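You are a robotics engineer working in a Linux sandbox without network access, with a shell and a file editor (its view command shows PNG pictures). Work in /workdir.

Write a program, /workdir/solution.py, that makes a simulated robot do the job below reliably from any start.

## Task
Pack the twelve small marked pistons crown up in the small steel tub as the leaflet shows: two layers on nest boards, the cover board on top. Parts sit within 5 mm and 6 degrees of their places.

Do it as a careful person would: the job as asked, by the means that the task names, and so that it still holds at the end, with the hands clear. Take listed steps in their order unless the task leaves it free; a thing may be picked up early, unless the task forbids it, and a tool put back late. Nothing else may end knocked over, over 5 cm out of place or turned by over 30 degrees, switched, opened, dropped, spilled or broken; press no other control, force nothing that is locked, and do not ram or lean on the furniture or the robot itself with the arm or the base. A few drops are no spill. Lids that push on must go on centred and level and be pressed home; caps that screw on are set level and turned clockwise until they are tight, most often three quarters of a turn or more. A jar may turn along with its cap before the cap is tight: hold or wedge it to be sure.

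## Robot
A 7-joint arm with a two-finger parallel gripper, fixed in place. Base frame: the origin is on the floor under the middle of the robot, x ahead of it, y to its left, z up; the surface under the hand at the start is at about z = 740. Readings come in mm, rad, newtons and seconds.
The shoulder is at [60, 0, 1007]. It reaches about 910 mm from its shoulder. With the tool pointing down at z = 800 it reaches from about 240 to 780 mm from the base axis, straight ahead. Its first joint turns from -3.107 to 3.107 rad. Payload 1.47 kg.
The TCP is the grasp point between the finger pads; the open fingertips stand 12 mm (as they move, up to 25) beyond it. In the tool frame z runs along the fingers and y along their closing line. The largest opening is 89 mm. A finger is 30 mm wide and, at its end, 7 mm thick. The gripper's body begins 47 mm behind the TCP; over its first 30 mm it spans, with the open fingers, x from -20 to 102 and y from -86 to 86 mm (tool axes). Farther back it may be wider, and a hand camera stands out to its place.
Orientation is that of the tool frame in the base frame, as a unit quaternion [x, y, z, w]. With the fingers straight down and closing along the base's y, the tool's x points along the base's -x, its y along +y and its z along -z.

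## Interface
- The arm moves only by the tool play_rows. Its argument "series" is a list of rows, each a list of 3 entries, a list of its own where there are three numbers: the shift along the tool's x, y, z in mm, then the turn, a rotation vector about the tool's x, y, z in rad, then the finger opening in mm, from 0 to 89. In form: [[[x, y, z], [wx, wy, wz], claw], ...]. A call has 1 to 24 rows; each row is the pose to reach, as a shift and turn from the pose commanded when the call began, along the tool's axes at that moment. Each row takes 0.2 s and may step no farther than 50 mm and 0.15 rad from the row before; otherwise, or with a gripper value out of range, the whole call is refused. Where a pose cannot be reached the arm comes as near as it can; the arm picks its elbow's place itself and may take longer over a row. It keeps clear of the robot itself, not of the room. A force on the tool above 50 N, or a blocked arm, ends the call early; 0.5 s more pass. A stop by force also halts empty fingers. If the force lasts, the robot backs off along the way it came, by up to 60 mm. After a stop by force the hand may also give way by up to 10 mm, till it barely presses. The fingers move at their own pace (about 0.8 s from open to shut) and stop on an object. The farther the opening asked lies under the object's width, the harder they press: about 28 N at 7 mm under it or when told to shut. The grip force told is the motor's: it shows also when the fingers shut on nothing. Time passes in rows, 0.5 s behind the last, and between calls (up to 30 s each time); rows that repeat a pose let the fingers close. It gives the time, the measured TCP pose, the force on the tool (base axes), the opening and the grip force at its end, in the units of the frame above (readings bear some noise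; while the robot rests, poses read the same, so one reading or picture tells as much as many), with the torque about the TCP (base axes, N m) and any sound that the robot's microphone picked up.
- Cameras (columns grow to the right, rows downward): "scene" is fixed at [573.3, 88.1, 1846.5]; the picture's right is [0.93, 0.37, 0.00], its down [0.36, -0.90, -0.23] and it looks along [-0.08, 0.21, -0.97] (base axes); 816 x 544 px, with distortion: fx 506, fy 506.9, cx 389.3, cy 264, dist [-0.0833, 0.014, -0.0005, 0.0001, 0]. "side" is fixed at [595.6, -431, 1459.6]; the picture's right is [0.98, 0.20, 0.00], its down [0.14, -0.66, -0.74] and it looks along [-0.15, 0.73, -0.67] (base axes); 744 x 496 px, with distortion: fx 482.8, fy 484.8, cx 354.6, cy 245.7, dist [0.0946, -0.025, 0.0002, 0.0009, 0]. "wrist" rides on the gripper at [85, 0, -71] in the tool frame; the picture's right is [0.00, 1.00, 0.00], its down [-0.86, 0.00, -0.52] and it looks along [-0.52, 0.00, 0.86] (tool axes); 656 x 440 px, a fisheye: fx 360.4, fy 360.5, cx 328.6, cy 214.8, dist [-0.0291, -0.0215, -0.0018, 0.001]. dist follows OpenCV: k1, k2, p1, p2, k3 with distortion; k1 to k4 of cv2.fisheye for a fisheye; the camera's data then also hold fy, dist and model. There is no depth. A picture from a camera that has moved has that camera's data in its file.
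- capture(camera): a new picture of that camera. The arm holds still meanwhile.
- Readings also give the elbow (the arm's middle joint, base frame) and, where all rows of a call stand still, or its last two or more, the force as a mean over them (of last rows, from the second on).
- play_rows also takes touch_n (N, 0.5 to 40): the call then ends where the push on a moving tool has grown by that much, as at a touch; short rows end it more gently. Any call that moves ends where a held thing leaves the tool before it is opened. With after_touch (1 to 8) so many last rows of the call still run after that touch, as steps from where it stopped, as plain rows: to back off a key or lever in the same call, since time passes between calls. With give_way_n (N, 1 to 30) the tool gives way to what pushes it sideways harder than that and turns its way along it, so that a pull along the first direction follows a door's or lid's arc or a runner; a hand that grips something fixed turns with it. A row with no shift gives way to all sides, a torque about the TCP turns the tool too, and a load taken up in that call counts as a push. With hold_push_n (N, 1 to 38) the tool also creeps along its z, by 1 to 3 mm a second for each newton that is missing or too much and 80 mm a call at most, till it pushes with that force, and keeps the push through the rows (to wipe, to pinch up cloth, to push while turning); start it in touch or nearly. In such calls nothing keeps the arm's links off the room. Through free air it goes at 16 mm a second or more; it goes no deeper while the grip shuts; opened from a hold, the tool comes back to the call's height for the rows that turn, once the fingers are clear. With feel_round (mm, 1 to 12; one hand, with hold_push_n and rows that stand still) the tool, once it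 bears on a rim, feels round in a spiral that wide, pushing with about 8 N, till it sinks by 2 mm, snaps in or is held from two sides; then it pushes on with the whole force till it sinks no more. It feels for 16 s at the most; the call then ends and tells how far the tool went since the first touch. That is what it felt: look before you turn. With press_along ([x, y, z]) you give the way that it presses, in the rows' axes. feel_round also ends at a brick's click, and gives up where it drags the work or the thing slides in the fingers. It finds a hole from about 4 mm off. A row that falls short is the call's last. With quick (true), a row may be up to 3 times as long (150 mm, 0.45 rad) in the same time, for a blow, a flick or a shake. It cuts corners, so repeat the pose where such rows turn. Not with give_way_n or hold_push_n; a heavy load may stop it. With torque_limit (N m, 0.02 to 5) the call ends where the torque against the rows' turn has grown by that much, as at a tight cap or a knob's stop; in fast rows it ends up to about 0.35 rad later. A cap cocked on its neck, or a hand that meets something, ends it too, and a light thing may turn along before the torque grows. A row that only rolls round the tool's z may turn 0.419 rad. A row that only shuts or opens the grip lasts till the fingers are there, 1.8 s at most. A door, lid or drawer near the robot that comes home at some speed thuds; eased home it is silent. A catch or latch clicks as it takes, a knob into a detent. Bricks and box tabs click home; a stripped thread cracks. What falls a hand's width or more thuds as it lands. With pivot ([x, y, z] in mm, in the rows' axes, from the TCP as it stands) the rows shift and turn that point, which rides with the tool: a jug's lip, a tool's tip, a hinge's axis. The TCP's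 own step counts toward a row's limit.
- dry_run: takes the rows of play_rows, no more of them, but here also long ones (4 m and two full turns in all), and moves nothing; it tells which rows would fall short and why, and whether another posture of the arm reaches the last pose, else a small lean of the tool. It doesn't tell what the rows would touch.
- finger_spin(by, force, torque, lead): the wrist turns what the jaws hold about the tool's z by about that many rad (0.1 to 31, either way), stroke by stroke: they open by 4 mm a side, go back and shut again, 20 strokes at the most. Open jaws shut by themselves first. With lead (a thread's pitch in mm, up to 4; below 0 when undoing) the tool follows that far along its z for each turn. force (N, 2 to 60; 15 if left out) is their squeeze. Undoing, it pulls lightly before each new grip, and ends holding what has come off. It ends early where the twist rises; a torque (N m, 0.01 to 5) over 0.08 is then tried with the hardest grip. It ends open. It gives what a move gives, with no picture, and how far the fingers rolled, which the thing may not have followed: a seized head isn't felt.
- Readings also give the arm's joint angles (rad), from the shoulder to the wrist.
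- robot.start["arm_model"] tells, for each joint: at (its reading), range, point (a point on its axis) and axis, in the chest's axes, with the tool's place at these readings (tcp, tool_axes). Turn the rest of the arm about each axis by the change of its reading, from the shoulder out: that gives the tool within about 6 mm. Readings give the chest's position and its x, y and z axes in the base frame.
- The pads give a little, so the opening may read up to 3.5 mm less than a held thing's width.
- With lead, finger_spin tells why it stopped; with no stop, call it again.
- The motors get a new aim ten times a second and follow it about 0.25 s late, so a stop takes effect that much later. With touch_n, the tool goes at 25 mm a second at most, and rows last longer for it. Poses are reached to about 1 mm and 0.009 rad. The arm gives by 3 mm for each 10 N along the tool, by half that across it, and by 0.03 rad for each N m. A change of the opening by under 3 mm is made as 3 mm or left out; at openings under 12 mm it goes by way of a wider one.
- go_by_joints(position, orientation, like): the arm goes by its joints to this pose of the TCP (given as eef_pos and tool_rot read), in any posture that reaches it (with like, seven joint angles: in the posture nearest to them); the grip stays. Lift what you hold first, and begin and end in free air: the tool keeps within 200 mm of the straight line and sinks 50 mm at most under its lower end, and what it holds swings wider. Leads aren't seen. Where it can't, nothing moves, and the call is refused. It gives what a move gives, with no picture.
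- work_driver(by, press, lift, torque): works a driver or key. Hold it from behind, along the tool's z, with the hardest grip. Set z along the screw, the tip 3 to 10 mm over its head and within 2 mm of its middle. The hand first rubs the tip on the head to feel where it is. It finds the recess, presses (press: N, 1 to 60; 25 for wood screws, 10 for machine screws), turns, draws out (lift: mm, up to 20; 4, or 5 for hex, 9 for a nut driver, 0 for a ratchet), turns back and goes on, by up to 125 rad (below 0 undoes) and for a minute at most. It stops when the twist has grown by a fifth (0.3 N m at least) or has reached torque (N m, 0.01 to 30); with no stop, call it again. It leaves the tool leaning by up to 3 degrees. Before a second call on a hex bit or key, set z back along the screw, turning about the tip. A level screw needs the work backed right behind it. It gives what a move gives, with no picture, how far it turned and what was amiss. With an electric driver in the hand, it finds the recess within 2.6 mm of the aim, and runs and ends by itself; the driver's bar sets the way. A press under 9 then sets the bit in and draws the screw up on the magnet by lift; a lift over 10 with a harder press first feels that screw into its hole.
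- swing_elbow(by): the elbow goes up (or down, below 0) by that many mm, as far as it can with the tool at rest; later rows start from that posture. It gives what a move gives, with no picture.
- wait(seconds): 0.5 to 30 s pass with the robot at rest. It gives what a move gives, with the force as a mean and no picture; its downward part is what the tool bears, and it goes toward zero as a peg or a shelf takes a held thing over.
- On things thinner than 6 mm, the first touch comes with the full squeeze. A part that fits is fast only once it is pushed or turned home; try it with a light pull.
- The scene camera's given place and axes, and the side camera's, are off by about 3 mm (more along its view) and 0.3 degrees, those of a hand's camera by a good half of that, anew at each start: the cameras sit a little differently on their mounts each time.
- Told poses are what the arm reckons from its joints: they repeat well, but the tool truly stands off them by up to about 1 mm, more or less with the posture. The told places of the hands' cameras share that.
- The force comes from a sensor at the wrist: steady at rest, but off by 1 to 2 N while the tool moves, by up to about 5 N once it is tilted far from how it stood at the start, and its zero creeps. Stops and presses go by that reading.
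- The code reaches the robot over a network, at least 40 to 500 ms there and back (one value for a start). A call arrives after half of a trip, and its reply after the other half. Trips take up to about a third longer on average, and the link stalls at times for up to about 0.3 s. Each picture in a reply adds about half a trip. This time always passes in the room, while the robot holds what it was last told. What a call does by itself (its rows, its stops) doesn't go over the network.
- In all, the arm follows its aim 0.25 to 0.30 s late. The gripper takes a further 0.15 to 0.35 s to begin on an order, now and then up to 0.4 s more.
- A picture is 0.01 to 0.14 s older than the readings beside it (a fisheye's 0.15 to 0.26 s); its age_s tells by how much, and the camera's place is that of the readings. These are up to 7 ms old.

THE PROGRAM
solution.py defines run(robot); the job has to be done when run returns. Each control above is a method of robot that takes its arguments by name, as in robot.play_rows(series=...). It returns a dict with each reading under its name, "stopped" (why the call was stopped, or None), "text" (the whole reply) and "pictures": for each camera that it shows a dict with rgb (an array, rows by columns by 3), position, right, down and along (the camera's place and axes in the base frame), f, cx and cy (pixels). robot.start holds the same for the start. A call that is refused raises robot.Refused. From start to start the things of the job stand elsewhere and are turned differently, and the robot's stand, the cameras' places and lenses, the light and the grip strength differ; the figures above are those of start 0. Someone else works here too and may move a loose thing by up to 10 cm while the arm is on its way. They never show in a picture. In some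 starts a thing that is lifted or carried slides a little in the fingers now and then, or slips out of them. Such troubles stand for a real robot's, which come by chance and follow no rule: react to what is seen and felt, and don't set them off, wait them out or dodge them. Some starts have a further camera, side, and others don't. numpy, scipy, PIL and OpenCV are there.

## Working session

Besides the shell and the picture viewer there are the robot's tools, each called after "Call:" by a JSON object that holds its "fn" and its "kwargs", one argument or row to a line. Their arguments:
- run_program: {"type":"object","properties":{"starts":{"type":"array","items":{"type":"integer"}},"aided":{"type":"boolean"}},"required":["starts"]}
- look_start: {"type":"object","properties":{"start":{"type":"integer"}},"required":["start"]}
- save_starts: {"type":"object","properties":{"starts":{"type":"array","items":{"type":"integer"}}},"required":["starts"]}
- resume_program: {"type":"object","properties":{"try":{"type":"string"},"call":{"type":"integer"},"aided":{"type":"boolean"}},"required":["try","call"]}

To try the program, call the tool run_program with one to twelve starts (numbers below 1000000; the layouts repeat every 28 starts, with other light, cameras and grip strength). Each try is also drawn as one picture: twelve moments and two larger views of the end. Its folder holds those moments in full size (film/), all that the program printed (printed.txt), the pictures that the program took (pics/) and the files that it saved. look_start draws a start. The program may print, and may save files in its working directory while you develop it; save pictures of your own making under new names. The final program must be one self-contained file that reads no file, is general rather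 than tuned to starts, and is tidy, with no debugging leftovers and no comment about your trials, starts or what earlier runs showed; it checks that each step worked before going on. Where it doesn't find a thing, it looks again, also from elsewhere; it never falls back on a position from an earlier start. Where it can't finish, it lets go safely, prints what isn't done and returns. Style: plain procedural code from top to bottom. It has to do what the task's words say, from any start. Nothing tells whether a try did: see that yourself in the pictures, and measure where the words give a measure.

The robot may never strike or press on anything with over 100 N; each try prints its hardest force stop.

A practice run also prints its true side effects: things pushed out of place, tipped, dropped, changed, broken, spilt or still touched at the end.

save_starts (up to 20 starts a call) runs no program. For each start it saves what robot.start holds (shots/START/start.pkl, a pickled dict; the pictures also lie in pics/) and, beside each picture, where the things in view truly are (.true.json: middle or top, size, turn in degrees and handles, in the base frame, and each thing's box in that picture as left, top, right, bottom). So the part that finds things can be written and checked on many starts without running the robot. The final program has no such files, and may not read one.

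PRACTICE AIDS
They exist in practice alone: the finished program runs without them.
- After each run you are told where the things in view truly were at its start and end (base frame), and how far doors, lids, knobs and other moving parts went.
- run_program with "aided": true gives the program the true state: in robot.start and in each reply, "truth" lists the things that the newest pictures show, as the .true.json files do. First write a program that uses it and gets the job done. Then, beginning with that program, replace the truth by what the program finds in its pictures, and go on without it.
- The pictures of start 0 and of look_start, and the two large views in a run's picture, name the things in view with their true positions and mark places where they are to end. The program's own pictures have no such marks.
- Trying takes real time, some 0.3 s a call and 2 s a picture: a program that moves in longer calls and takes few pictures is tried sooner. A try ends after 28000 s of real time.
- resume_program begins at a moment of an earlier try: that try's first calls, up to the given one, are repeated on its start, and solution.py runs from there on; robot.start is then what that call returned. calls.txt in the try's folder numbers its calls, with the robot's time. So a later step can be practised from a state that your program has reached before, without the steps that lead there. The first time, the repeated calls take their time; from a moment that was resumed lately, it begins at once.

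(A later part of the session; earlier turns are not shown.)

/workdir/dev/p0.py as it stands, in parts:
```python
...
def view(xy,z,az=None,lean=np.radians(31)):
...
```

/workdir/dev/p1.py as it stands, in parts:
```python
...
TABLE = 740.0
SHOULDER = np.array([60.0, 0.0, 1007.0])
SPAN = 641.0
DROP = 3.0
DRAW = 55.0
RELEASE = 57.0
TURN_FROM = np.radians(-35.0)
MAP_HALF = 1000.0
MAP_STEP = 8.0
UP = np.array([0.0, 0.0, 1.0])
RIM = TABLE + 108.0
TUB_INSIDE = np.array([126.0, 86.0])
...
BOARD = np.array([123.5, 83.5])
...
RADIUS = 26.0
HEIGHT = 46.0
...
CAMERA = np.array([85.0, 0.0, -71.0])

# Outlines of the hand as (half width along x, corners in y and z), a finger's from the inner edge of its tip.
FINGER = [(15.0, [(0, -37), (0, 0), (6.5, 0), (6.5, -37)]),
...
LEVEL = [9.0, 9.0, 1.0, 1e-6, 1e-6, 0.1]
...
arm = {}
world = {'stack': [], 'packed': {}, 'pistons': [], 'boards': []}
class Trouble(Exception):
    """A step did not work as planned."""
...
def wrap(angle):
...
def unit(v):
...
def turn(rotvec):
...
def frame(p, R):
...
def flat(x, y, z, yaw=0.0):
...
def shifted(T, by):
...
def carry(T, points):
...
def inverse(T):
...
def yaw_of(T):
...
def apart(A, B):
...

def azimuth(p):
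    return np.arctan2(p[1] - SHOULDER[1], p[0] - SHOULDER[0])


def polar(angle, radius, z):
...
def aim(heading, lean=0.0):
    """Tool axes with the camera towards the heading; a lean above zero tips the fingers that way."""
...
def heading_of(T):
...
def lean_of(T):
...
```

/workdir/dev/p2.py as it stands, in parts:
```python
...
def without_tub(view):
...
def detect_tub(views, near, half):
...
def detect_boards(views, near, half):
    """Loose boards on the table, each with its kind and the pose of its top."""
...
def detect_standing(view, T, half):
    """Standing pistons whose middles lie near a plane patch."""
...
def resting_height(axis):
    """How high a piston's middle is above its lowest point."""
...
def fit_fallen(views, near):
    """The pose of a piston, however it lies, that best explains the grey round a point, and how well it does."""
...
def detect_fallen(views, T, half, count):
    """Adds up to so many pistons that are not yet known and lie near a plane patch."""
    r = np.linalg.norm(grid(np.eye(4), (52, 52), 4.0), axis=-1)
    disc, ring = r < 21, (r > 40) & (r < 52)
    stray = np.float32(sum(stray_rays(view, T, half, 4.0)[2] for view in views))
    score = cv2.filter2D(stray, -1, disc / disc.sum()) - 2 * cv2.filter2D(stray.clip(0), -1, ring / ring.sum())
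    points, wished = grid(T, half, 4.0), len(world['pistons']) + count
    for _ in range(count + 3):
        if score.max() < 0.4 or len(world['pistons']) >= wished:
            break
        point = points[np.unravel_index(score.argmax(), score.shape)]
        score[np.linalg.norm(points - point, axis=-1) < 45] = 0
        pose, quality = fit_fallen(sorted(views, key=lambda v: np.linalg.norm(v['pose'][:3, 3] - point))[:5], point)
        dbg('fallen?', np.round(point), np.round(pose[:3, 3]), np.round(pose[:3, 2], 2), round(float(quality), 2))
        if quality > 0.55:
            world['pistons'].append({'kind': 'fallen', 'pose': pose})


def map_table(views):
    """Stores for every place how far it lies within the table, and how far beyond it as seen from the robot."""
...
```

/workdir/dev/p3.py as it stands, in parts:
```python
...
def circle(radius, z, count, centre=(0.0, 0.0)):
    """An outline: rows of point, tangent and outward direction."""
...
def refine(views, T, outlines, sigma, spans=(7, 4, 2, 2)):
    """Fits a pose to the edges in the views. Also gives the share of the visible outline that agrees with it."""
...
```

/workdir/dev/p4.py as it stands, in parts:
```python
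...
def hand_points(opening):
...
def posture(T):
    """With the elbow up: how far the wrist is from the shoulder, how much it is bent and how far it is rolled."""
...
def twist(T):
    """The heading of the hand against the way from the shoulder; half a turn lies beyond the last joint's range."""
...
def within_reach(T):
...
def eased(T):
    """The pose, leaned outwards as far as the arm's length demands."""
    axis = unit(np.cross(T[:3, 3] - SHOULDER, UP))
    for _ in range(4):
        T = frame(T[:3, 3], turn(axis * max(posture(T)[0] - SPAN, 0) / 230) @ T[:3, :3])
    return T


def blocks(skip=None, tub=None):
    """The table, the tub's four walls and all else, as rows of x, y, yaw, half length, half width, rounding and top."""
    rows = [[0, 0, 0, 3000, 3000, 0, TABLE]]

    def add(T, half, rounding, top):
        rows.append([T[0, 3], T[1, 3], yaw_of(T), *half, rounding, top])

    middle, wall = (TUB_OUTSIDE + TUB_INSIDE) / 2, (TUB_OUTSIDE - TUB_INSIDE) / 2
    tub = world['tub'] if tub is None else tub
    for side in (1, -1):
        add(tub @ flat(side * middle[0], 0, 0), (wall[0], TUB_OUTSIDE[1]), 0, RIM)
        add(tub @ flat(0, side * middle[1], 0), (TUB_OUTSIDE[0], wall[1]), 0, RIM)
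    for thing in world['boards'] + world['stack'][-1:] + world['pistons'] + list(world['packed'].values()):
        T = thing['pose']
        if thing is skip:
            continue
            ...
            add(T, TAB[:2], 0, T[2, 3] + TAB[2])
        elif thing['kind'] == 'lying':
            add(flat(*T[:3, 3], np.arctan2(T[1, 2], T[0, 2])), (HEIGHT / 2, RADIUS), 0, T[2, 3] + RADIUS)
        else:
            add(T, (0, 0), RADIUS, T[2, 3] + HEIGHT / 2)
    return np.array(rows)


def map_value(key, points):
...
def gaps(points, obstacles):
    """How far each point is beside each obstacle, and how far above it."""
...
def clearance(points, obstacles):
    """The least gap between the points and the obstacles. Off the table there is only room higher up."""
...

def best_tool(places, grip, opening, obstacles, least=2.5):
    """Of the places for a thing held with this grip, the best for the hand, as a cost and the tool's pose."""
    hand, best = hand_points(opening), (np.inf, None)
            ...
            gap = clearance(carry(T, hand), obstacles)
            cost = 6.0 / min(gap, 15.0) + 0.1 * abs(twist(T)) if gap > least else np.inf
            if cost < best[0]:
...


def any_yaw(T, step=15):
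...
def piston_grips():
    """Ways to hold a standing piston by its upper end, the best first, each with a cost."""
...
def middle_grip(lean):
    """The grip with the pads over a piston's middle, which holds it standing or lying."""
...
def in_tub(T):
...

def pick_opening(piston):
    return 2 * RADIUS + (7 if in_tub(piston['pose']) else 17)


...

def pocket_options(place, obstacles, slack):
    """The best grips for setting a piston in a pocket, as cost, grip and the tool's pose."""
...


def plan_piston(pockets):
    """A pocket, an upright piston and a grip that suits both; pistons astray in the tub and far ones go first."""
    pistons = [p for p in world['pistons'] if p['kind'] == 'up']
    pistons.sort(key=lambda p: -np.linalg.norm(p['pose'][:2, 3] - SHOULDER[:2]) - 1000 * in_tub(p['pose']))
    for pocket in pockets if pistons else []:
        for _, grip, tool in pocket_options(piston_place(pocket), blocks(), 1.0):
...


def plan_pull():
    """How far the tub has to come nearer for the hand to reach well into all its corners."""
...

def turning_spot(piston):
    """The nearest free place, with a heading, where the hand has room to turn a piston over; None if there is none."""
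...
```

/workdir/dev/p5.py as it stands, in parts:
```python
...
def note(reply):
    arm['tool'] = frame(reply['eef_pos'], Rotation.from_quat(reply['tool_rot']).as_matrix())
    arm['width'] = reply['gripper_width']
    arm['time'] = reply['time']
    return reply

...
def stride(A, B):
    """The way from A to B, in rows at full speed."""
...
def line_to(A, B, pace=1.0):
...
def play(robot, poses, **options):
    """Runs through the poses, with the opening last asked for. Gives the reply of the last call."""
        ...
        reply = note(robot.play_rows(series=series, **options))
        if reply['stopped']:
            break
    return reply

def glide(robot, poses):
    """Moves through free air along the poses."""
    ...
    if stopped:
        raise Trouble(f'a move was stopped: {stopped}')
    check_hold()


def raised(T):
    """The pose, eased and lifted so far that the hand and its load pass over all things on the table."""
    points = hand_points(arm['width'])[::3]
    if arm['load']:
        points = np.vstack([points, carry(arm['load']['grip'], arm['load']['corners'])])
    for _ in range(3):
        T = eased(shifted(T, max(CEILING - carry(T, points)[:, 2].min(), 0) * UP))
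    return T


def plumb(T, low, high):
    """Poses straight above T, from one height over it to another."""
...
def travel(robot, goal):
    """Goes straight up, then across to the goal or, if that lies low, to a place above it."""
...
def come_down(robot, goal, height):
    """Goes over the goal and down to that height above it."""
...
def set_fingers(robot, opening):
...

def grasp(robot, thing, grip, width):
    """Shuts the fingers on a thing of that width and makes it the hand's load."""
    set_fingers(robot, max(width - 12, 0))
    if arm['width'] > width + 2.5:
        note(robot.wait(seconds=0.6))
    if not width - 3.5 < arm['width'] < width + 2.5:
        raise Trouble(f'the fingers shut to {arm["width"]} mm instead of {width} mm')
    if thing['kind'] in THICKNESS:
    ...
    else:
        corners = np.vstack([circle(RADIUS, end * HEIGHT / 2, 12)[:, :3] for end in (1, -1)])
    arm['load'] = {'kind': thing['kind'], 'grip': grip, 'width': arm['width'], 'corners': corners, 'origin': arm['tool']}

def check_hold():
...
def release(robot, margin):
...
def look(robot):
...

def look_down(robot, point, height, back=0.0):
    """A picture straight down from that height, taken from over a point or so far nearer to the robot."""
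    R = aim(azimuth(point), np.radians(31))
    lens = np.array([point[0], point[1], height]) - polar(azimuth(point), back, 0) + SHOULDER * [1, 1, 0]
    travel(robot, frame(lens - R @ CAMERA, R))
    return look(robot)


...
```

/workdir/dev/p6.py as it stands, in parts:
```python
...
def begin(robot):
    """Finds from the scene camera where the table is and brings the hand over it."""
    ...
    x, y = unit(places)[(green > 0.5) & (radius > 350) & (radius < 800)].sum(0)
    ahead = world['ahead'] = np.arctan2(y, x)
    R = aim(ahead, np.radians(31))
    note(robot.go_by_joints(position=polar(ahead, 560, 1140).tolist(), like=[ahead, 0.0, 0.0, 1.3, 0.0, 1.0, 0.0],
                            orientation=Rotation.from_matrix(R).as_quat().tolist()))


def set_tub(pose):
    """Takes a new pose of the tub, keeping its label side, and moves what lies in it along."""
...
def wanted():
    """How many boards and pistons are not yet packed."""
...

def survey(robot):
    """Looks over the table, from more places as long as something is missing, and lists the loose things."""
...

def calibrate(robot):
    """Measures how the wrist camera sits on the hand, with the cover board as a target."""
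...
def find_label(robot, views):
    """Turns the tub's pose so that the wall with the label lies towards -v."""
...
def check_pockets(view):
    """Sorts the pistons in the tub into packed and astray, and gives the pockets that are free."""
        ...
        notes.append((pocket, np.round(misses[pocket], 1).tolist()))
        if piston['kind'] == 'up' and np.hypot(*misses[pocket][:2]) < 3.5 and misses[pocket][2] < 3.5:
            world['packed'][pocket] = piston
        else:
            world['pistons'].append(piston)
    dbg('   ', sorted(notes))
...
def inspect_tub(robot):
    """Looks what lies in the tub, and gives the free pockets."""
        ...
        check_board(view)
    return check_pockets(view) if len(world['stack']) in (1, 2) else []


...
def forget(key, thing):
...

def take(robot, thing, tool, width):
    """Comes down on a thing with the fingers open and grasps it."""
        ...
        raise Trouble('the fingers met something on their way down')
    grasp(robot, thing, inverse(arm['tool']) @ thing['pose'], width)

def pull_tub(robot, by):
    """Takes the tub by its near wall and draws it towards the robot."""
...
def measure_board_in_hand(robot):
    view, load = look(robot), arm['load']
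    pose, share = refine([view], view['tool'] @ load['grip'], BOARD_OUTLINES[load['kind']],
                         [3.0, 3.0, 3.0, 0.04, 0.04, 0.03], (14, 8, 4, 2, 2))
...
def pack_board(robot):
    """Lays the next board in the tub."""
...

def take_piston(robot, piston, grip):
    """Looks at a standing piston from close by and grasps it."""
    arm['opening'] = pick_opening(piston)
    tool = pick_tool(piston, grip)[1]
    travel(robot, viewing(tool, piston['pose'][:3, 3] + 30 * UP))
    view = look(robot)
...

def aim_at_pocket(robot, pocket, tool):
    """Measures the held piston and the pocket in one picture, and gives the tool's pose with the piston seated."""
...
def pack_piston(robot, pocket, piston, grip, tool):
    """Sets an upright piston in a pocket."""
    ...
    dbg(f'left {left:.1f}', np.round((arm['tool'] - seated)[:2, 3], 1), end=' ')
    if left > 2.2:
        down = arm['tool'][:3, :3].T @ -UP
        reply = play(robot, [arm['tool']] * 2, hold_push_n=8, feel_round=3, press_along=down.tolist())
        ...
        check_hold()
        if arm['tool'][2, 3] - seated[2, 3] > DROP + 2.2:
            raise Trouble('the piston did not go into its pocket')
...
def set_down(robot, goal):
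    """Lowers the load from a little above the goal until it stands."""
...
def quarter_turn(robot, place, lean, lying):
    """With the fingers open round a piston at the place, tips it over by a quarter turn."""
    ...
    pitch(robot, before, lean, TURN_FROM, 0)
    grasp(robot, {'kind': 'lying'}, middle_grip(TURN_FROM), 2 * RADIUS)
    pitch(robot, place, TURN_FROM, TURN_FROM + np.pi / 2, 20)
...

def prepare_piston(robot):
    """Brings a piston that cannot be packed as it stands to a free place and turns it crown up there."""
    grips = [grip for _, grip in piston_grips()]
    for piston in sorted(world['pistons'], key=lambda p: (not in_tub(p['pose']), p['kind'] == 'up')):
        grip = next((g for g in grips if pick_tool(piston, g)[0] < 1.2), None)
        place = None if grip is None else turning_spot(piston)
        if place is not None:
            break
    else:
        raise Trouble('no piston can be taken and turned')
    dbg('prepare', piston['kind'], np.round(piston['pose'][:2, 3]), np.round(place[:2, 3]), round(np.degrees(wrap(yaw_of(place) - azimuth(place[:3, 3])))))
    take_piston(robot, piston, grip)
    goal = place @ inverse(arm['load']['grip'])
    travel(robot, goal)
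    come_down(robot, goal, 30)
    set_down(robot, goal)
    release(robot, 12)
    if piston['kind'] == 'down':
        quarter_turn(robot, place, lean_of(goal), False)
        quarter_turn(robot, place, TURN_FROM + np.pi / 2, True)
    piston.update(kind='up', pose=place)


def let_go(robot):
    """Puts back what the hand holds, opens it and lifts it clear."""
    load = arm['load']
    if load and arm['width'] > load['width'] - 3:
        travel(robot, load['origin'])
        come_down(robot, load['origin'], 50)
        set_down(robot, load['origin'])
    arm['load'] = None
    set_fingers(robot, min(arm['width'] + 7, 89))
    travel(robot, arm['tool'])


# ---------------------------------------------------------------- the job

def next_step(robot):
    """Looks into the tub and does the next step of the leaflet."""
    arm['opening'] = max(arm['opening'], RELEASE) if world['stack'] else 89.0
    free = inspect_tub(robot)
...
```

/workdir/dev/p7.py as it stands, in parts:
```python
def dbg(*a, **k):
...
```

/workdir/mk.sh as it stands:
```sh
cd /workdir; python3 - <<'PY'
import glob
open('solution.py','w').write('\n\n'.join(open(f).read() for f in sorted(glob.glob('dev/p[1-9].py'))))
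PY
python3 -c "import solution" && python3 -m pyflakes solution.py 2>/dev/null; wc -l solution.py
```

```bash
cd /workdir && python3 - <<'E'
def sub(path, pairs):
    p=open(path).read()
    for a,b in pairs:
        assert p.count(a)==1,(path,a,p.count(a))
        p=p.replace(a,b)
    open(path,'w').write(p)
def cut(path,start,end,new):
    p=open(path).read(); i=p.index(start); j=p.index(end,i) if end else len(p)
    open(path,'w').write(p[:i]+new+p[j:])

sub('dev/p1.py',[("RELEASE = 57.0\n","RELEASE = 57.0\nPICK = 69.0\nHOVER = 16.0\n"),
 ("def azimuth(p):","def distance(p):\n    return np.linalg.norm(p[..., :2] - SHOULDER[:2], axis=-1)\n\n\ndef azimuth(p):")])
sub('dev/p2.py',[("if quality > 0.55:","if quality > 0.7:")])

sub('dev/p4.py',[
("""    axis = unit(np.cross(T[:3, 3] - SHOULDER, UP))
    for _ in range(4):
        T = frame(T[:3, 3], turn(axis * max(posture(T)[0] - SPAN, 0) / 230) @ T[:3, :3])
    return T""","""    axis = unit(np.cross(T[:3, 3] - SHOULDER, UP))
    for _ in range(4):
        T = frame(T[:3, 3], turn(axis * np.clip((posture(T)[0] - SPAN) / 230, 0, 0.15)) @ T[:3, :3])
    return T"""),
("""        elif thing['kind'] == 'lying':
            add(flat(*T[:3, 3], np.arctan2(T[1, 2], T[0, 2])), (HEIGHT / 2, RADIUS), 0, T[2, 3] + RADIUS)
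""","""        elif thing['kind'] == 'fallen':
            length = HEIGHT / 2 * np.hypot(T[0, 2], T[1, 2]) + RADIUS * T[2, 2]
            add(flat(*T[:3, 3], np.arctan2(T[1, 2], T[0, 2])), (length - 8, RADIUS - 8), 8, T[2, 3] + resting_height(T[:3, 2]))
"""),
('''def best_tool(places, grip, opening, obstacles, least=2.5):
    """Of the places for a thing held with this grip, the best for the hand, as a cost and the tool's pose."""''',
'''def best_tool(places, grip, opening, obstacles, wish=0.0):
    """Of the places for a thing held with this grip, the one with most room and a twist near the wish: cost and pose."""'''),
("0.1 * abs(twist(T)) if gap > least else np.inf","0.1 * abs(twist(T) - wish) if gap > 2.5 else np.inf"),
])
cut('dev/p4.py',"def pick_opening(piston):","def pocket_options",'''def in_the_way(piston):
    """Whether a loose piston lies in the tub or on a nest board."""
    nests = [board['pose'] for board in world['boards'] if board['kind'] == 'nest']
    return in_tub(piston['pose']) or any((np.abs(carry(inverse(T), piston['pose'][:3, 3])[:2]) < BOARD).all() for T in nests)


def pick_tool(piston, grip, wish=0.0):
    return best_tool(any_yaw(piston['pose']), grip, PICK, blocks(piston), wish)


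def easiest_grip(piston):
    return next((grip for _, grip in piston_grips() if pick_tool(piston, grip)[0] < 1.2), None)


def plan_fallen(piston):
    """The best way to take a fallen piston, as a cost, the tool's pose and the opening. Shutting squares it up."""
    T, obstacles, best = piston['pose'], blocks(piston), (np.inf, None, None)
    for place in any_yaw(flat(*T[:3, 3], np.arctan2(T[1, 2], T[0, 2]))):
        along = abs(place[:3, 1] @ T[:3, 2])
        across = np.sqrt(max(1 - along ** 2, 0))
        for margin, higher in ((14, 0), (8, 0), (8, 14 if T[2, 2] > 0.9 else 5)):
            opening = HEIGHT * along + 2 * RADIUS * across + margin
            for lean in np.radians([0, 12, -12, 24, -24, 36]):
                cost = 4 * min(along, across + 0.2) + abs(lean) + 0.1 * (14 - margin) + 0.05 * higher
                if cost + 0.4 < best[0]:
                    more, tool = best_tool([shifted(place, higher * UP)], middle_grip(lean), opening, obstacles)
                    best = min(best, (cost + more, tool, opening), key=lambda option: option[0])
    return best


''')
sub('dev/p4.py',[('''    """A pocket, an upright piston and a grip that suits both; pistons astray in the tub and far ones go first."""
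    pistons = [p for p in world['pistons'] if p['kind'] == 'up']
    pistons.sort(key=lambda p: -np.linalg.norm(p['pose'][:2, 3] - SHOULDER[:2]) - 1000 * in_tub(p['pose']))
''','''    """A pocket, an upright piston and a grip that suits both; far pistons go first."""
    pistons = sorted((p for p in world['pistons'] if p['kind'] == 'up'), key=lambda p: -distance(p['pose'][:3, 3]))
''')])
cut('dev/p4.py',"def turning_spot",None,'''def free_spots(piston):
    """Places on the table with room round them, those near the piston and well inside the table first."""
    spots = np.array([polar(world['ahead'] + a, r, TABLE + HEIGHT / 2)
                      for a in np.arange(-1.1, 1.1, 0.04) for r in range(400, 721, 20)])
    spots = spots[(map_value('within', spots) > 70) & (gaps(spots, blocks(piston)[1:])[0].min(1) > 55)]
    costs = np.linalg.norm(spots - piston['pose'][:3, 3], axis=1) - 1.5 * map_value('within', spots).clip(0, 130)
    return [spot for spot in spots[np.argsort(costs)] if not in_tub(flat(*spot))]


def turning_spot(piston):
    """A free place, with a heading, where the hand has room to turn a piston over; None if there is none."""
    obstacles, hand = blocks(piston)[1:], hand_points(2 * RADIUS + 14)
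    grips = [middle_grip(lean) for lean in TURN_FROM + np.array([0.0, 1.0, 0.33, 0.67]) * np.pi / 2]
    for spot in free_spots(piston):
        for heading in np.radians([90, -90, 65, -65, 115, -115, 45, -45]):
            place = flat(*spot, azimuth(spot) + heading)
            tools = [place @ inverse(grip) for grip in grips]
            if all(within_reach(shifted(T, 20 * UP)) and clearance(carry(T, hand), obstacles) > 12 for T in tools):
                return place
    return None


def plan_move():
    """A loose piston to move, its new place and whether it can be turned there; if not, moving it makes room."""
    pistons = [p for p in world['pistons'] if in_the_way(p)] or world['pistons']
    pistons = [p for p in pistons if p['kind'] == 'fallen' or easiest_grip(p) is not None]
    pistons.sort(key=lambda p: (p.get('tries', 0), p['kind'] == 'up', distance(p['pose'][:3, 3])))
    for piston in pistons:
        place = turning_spot(piston)
        if place is not None:
            return piston, place, True
    for piston in pistons:
        spots = free_spots(piston)
        if spots:
            return piston, flat(*max(spots, key=distance)), False
    raise Trouble('no further piston is to be seen within reach')


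def plan_low_carry(goal):
    """Poses that take the held piston low over free table towards the goal and away from the edges."""
    load, best = arm['load'], (np.inf, [])
    points = np.vstack([hand_points(arm['width'])[::2], carry(load['grip'], load['corners'])])
    obstacles, way = blocks(load['thing'])[1:], (goal - arm['tool'])[:3, 3] * [1, 1, 0]
    for lift in (HOVER, HOVER + HEIGHT + 2):
        start = shifted(arm['tool'], lift * UP)
        least = min(10.0, clearance(carry(start, points), obstacles) - 1)
        for bearing in (0.0, 0.35, -0.35, 0.7, -0.7, 1.05, -1.05):
            end = frame(start[:3, 3] + turn(bearing * UP) @ way, goal[:3, :3])
            for T in [start] + line_to(start, end, 0.3):
                if not within_reach(T) or clearance(carry(T, points), obstacles) < least:
                    break
                middle = (T @ load['grip'])[None, :3, 3]
                risk = (apart(T, goal) - 3 * min(map_value('within', middle)[0], 130)
                        - 3 * min(gaps(middle, obstacles[:4])[0].min(), 80))
                risk = 3 * lift + (-2000 if stride(T, frame([*goal[:2, 3], T[2, 3]], goal[:3, :3])) < 0.01 else risk)
                best = min(best, (risk, [start, T]), key=lambda option: option[0])
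    return best[1]
''')

sub('dev/p5.py',[
("    arm['width'] = reply['gripper_width']\n","    arm['width'], arm['joints'] = reply['gripper_width'], reply['joint angles']\n"),
("        if reply['stopped']:\n            break\n","        if reply['stopped'] or stride(arm['tool'], poses[first:first + 24][-1]) > 0.3:\n            break\n"),
("""        raise Trouble(f'a move was stopped: {stopped}')
    check_hold()
""","""        raise Trouble(f'a move was stopped: {stopped}')
    check_hold()
    if stride(arm['tool'], poses[-1]) > 0.3:
        raise Trouble('the arm fell short of a pose')


def go_elbow_up(robot, T):
    \"\"\"Goes by the joints to a pose in free air, in the posture that all plans count on.\"\"\"
    note(robot.go_by_joints(position=T[:3, 3].tolist(), orientation=Rotation.from_matrix(T[:3, :3]).as_quat().tolist(),
                            like=[azimuth(T[:3, 3]), 0.0, 0.0, 1.3, 0.0, 1.0, 0.0]))


def go_home(robot):
    go_elbow_up(robot, frame(polar(world['ahead'], 560, 1140), aim(world['ahead'], np.radians(31))))
"""),
('''def grasp(robot, thing, grip, width):
    """Shuts the fingers on a thing of that width and makes it the hand's load."""
    set_fingers(robot, max(width - 12, 0))
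    if arm['width'] > width + 2.5:
        note(robot.wait(seconds=0.6))
    if not width - 3.5 < arm['width'] < width + 2.5:
''','''def grasp(robot, thing, grip, width, doubt=0.0):
    """Shuts the fingers on a thing of that width and makes it the hand's load."""
    set_fingers(robot, max(width - doubt - 12, 0))
    if arm['width'] > width + 2.5:
        note(robot.wait(seconds=0.6))
    if not width - doubt - 3.5 < arm['width'] < width + 2 * doubt + 2.5:
'''),
("""        corners = np.vstack([circle(RADIUS, end * HEIGHT / 2, 12)[:, :3] for end in (1, -1)])
    arm['load'] = {'kind': thing['kind'], 'grip': grip,""","""        corners = np.vstack([circle(RADIUS + doubt, end * (HEIGHT + doubt) / 2, 12)[:, :3] for end in (1, -1)])
    arm['load'] = {'thing': thing, 'grip': grip,"""),
('''def look_down(robot, point, height, back=0.0):
    """A picture straight down from that height, taken from over a point or so far nearer to the robot."""
    R = aim(azimuth(point), np.radians(31))
    lens = np.array([point[0], point[1], height]) - polar(azimuth(point), back, 0) + SHOULDER * [1, 1, 0]
    travel(robot, frame(lens - R @ CAMERA, R))
    return look(robot)
''','''def look_down(robot, point, height, back=0.0, roll=0.0):
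    """A picture straight down from that height, taken from over a point or so far nearer to the robot."""
    R = aim(azimuth(point) + roll, np.radians(31))
    goal = frame(polar(azimuth(point), np.clip(distance(point) - back, 400, 815), height) - R @ CAMERA, R)
    travel(robot, goal)
    if roll == 0 and height > 1120 and max(abs(wrap(arm['joints'][0] - azimuth(point))), abs(arm['joints'][2])) > 0.3:
        go_elbow_up(robot, goal)
    return look(robot)
'''),
])

cut('dev/p6.py',"    ahead = world['ahead'] = np.arctan2(y, x)","def set_tub","""    world['ahead'] = np.arctan2(y, x)
    go_home(robot)


""")
cut('dev/p6.py',"def survey(robot):","def calibrate",'''def list_things(views):
    """Finds the tub and the loose boards and pistons in views of the table."""
    middle = polar(world['ahead'], 540, TABLE + RADIUS)
    tub, score = detect_tub(views, middle, 450)
    tub, share = refine(views, tub, tub_outlines, LEVEL)
    dbg(f'tub {score:.2f} {share:.2f}', end=' ')
    if score > 0.45:
        set_tub(flat(*tub[:2, 3], RIM, yaw_of(tub)))
    if 'tub' not in world:
        return
    map_table(views)
    outside = [without_tub(view) for view in views]
    world['boards'] = detect_boards(outside, middle, 620)
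    world['pistons'] = [p for p in world['pistons'] if in_tub(p['pose'])]
    found = [detect_standing(view, flat(*view['pose'][:2, 3], TABLE + HEIGHT / 2), (390, 390)) for view in outside]
    for piston in sorted(sum(found, []), key=lambda p: -p['steepness']):
        if all(apart(piston['pose'], other['pose']) > 40 for other in world['pistons']):
            world['pistons'].append(piston)
    if len(world['pistons']) < wanted()[1]:
        detect_fallen(outside, flat(*middle), (560, 560), wanted()[1] - len(world['pistons']))


def survey(robot, attempt):
    """Looks over the table, each time from other places and from more of them if something is missing."""
    arm['opening'] = 14.0
    views, aside, nearer = [], 0.05 * np.sin(2.0 * attempt), 25 * np.sin(1.3 * attempt)
    for places in SURVEYS:
        for side, radius, roll in places:
            views.append(look_down(robot, polar(world['ahead'] + side + aside, radius, 0), 1250, nearer, roll))
        list_things(views)
        if len(world['boards']) >= wanted()[0] and len(world['pistons']) >= wanted()[1]:
            break
    if 'tub' not in world:
        raise Trouble('the tub is not to be seen')
    dbg(f'{len(world["boards"])} loose boards and', ''.join(p['kind'][0] for p in world['pistons']), f'in {len(views)} views')
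    return views


''')
sub('dev/p1.py',[("# Outlines of the hand as","""# Two rounds of places to look from, as angle from the table's middle, distance from the shoulder and roll of the hand.
SURVEYS = [[(0.3, 480, 1.3), (0.42, 600, 0), (0, 610, 0), (-0.42, 630, 0), (-0.3, 500, -1.3)],
           [(-0.6, 450, 0), (-0.3, 730, 0), (0, 430, 0), (0.35, 720, 0), (0.65, 430, 0)]]

# Outlines of the hand as""")])
sub('dev/p6.py',[
("np.hypot(*misses[pocket][:2]) < 3.5 and misses[pocket][2] < 3.5:\n            world['packed'][pocket] = piston\n        else:\n            world['pistons'].append(piston)",
 "np.hypot(*misses[pocket][:2]) < 3.5 and misses[pocket][2] < 4.0:\n            world['packed'][pocket] = piston\n        else:\n            world['pistons'].append(dict(piston, kind='fallen'))"),
("""    return check_pockets(view) if len(world['stack']) in (1, 2) else []
""","""    if len(world['stack']) not in (1, 2):
        return []
    free = check_pockets(view)
    if len(world['pistons']) < wanted()[1]:
        views = [view] + [look_down(robot, carry(world['tub'], [u, 0, 0]), 1110, 50) for u in (80, -80)]
        detect_fallen(views, shifted(world['stack'][-1]['pose'], 35 * UP), TUB_INSIDE + 20, wanted()[1] - len(world['pistons']))
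    return free
"""),
('''def take(robot, thing, tool, width):''','''def take(robot, thing, tool, width, doubt=0.0):'''),
("inverse(arm['tool']) @ thing['pose'], width)","inverse(arm['tool']) @ thing['pose'], width, doubt)"),
("BOARD_OUTLINES[load['kind']]","BOARD_OUTLINES[load['thing']['kind']]"),
('''def take_piston(robot, piston, grip):
    """Looks at a standing piston from close by and grasps it."""
    arm['opening'] = pick_opening(piston)
    tool = pick_tool(piston, grip)[1]
''','''def take_piston(robot, piston, grip, wish):
    """Looks at a standing piston from close by and grasps it, with the hand twisted as wished if there is room."""
    arm['opening'] = PICK
    tool = pick_tool(piston, grip, wish)[1]
'''),
("""    take_piston(robot, piston, grip)
    seated =""","""    take_piston(robot, piston, grip, twist(tool))
    carry_low(robot, tool)
    seated ="""),
("    if left > 2.2:\n","    if left > 1.3:\n"),
("seated[2, 3] > DROP + 2.2:","seated[2, 3] > 2.0:"),
("def aim_at_pocket(",'''def examine(robot, piston):
    """Looks at a fallen piston from close by and from both sides, to learn how it lies or stands."""
    middle = piston['pose'][:3, 3]
    side = unit(np.cross(UP, middle - SHOULDER))
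    views = [look_down(robot, middle + step * side, 1110, 50) for step in (70, -70, 0)]
    forget('pistons', piston)
    pose, quality = fit_fallen(views, middle)
    dbg('examine', np.round(pose[:3, 3]), np.round(pose[:3, 2], 2), round(float(quality), 2))
    if quality < 0.6:
        raise Trouble('a fallen piston is not where it was')
    piston['pose'] = pose
    if pose[2, 2] > 0.97 and not in_tub(pose):
        for standing in detect_standing(views[-1], flat(*pose[:3, 3]), (45, 45)):
            if apart(standing['pose'], pose) < 8:
                piston.update(standing)
    world['pistons'].append(piston)


def take_fallen(robot, piston):
    """Grasps a fallen piston. Tells whether it lies level in the hand with its axis across the fingers' closing line."""
    _, tool, opening = plan_fallen(piston)
    if tool is None:
        raise Trouble('there is no room to take a fallen piston')
    arm['opening'], pose = float(opening), piston['pose']
    level = flat(*pose[:2, 3], pose[2, 3] - resting_height(pose[:3, 2]) + HEIGHT / 2, heading_of(tool))
    piston['pose'] = level
    dbg(f'  take fallen lean {np.degrees(lean_of(tool)):.0f} opening {opening:.0f}')
    travel(robot, tool)
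    take(robot, piston, tool, 2 * RADIUS, 6.0)
    return abs(pose[:3, 2] @ level[:3, 0]) > 0.97 and abs(pose[2, 2]) < 0.15


def carry_low(robot, goal):
    """Keeps the held piston low, where a fall does no harm, for as much of the way as is free. Tells if that is all."""
    poses = [] if in_tub(arm['tool'] @ arm['load']['grip']) else plan_low_carry(goal)
    if poses:
        glide(robot, poses)
    return bool(poses) and stride(poses[-1], frame([*goal[:2, 3], poses[-1][2, 3]], goal[:3, :3])) < 0.01


def aim_at_pocket('''),
("grasp(robot, {'kind': 'lying'},","grasp(robot, {'kind': 'fallen'},"),
])
cut('dev/p6.py',"def prepare_piston(robot):",None,'''def prepare_piston(robot):
    """Brings a piston that cannot be packed as it is to a free place and, if there is room, stands it up there."""
    piston, place, turnable = plan_move()
    dbg('prepare', piston['kind'], np.round(piston['pose'][:2, 3]), np.round(place[:2, 3]), turnable, round(np.degrees(wrap(yaw_of(place) - azimuth(place[:3, 3])))))
    if piston['kind'] == 'fallen':
        examine(robot, piston)
        if piston['kind'] != 'fallen':
            return
        quarters = int(take_fallen(robot, piston))
    else:
        take_piston(robot, piston, easiest_grip(piston), wrap(yaw_of(place) - azimuth(place[:3, 3])))
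        quarters = 2 * (piston['kind'] == 'down')
    grip = arm['load']['grip']
    goal = place @ inverse(grip) if turnable else best_tool(any_yaw(place), grip, PICK, blocks(piston))[1]
    if goal is None:
        raise Trouble('there is no room to set a piston down')
    if carry_low(robot, goal):
        glide(robot, [shifted(goal, HOVER * UP)])
    else:
        travel(robot, goal)
        come_down(robot, goal, 30)
    set_down(robot, goal)
    release(robot, 12)
    piston['pose'] = flat(*place[:3, 3])
    if turnable and quarters:
        quarter_turn(robot, place, lean_of(goal), quarters == 1)
    if turnable and quarters == 2:
        quarter_turn(robot, place, TURN_FROM + np.pi / 2, True)
        piston['kind'] = 'up'


def let_go(robot):
    """Puts back what the hand holds, opens it and lifts it clear."""
    load = arm['load']
    try:
        if load and arm['width'] > load['width'] - 3:
            if apart(arm['tool'], load['origin']) > 10:
                travel(robot, load['origin'])
                come_down(robot, load['origin'], 50)
            set_down(robot, load['origin'])
    except (Trouble, robot.Refused) as trouble:
        print('While putting back:', trouble)
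    arm['load'] = None
    set_fingers(robot, min(arm['width'] + 7, 89))
    rise = max(raised(arm['tool'])[2, 3], 960.0) - arm['tool'][2, 3]
    play(robot, line_to(arm['tool'], eased(shifted(arm['tool'], min(rise, 30) * UP))) + plumb(arm['tool'], min(rise, 30), rise))


# ---------------------------------------------------------------- the job

def next_step(robot):
    """Looks into the tub and does the next step of the leaflet."""
    arm['opening'] = max(arm['opening'], RELEASE) if world['stack'] else 89.0
    free = inspect_tub(robot)
    if len(world['stack']) == 3:
        return
    if len(world['stack']) < 2 and ('settled' not in world or apart(world['settled'], world['tub']) > 25):
        by = plan_pull()
        if by.any():
            dbg('pull', by)
            pull_tub(robot, by)
        world['settled'] = world['tub']
        if by.any():
            return
    if any(in_the_way(piston) for piston in world['pistons']):
        return prepare_piston(robot)
    if not world['stack'] or len(world['packed']) == 6:
        return pack_board(robot)
    plan = plan_piston(free)
    if plan:
        return pack_piston(robot, *plan)
    return prepare_piston(robot)


def run(robot):
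    begin(robot)
    troubles, in_vain, least, unsure = 0, 0, np.inf, True
    log = []
    while wanted()[0] and in_vain < 14:
        try:
            if unsure:
                if troubles:
                    go_home(robot)
                views = survey(robot, troubles)
                if not world.get('labelled'):
                    find_label(robot, views)
                if not world.get('calibrated'):
                    calibrate(robot)
                unsure = False
            next_step(robot)
        except (Trouble, robot.Refused) as trouble:
            dbg('\\nTrouble:', arm['time'], trouble)
            log.append(str(trouble).replace('a move was stopped: stopped in', '')[:34])
            troubles, in_vain, unsure = troubles + 1, in_vain + 1, True
            let_go(robot)
        in_vain = 0 if sum(wanted()) < least else in_vain + 1
        least = min(least, sum(wanted()))
    print('end', wanted(), log)
''')
E
sh mk.sh
```

```text
1646 solution.py
```

```bash
cd /workdir && sh mk.sh && wc -l solution.py dev/p*.py && ls
```

```text
1646 solution.py
  1646 solution.py
    20 dev/p0.py
   221 dev/p1.py
   228 dev/p2.py
   161 dev/p3.py
   303 dev/p4.py
   158 dev/p5.py
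   488 dev/p6.py
    75 dev/p7.py
  3300 total
dev
mk.sh
pics
runs
shots
solution.py
start0
v
```

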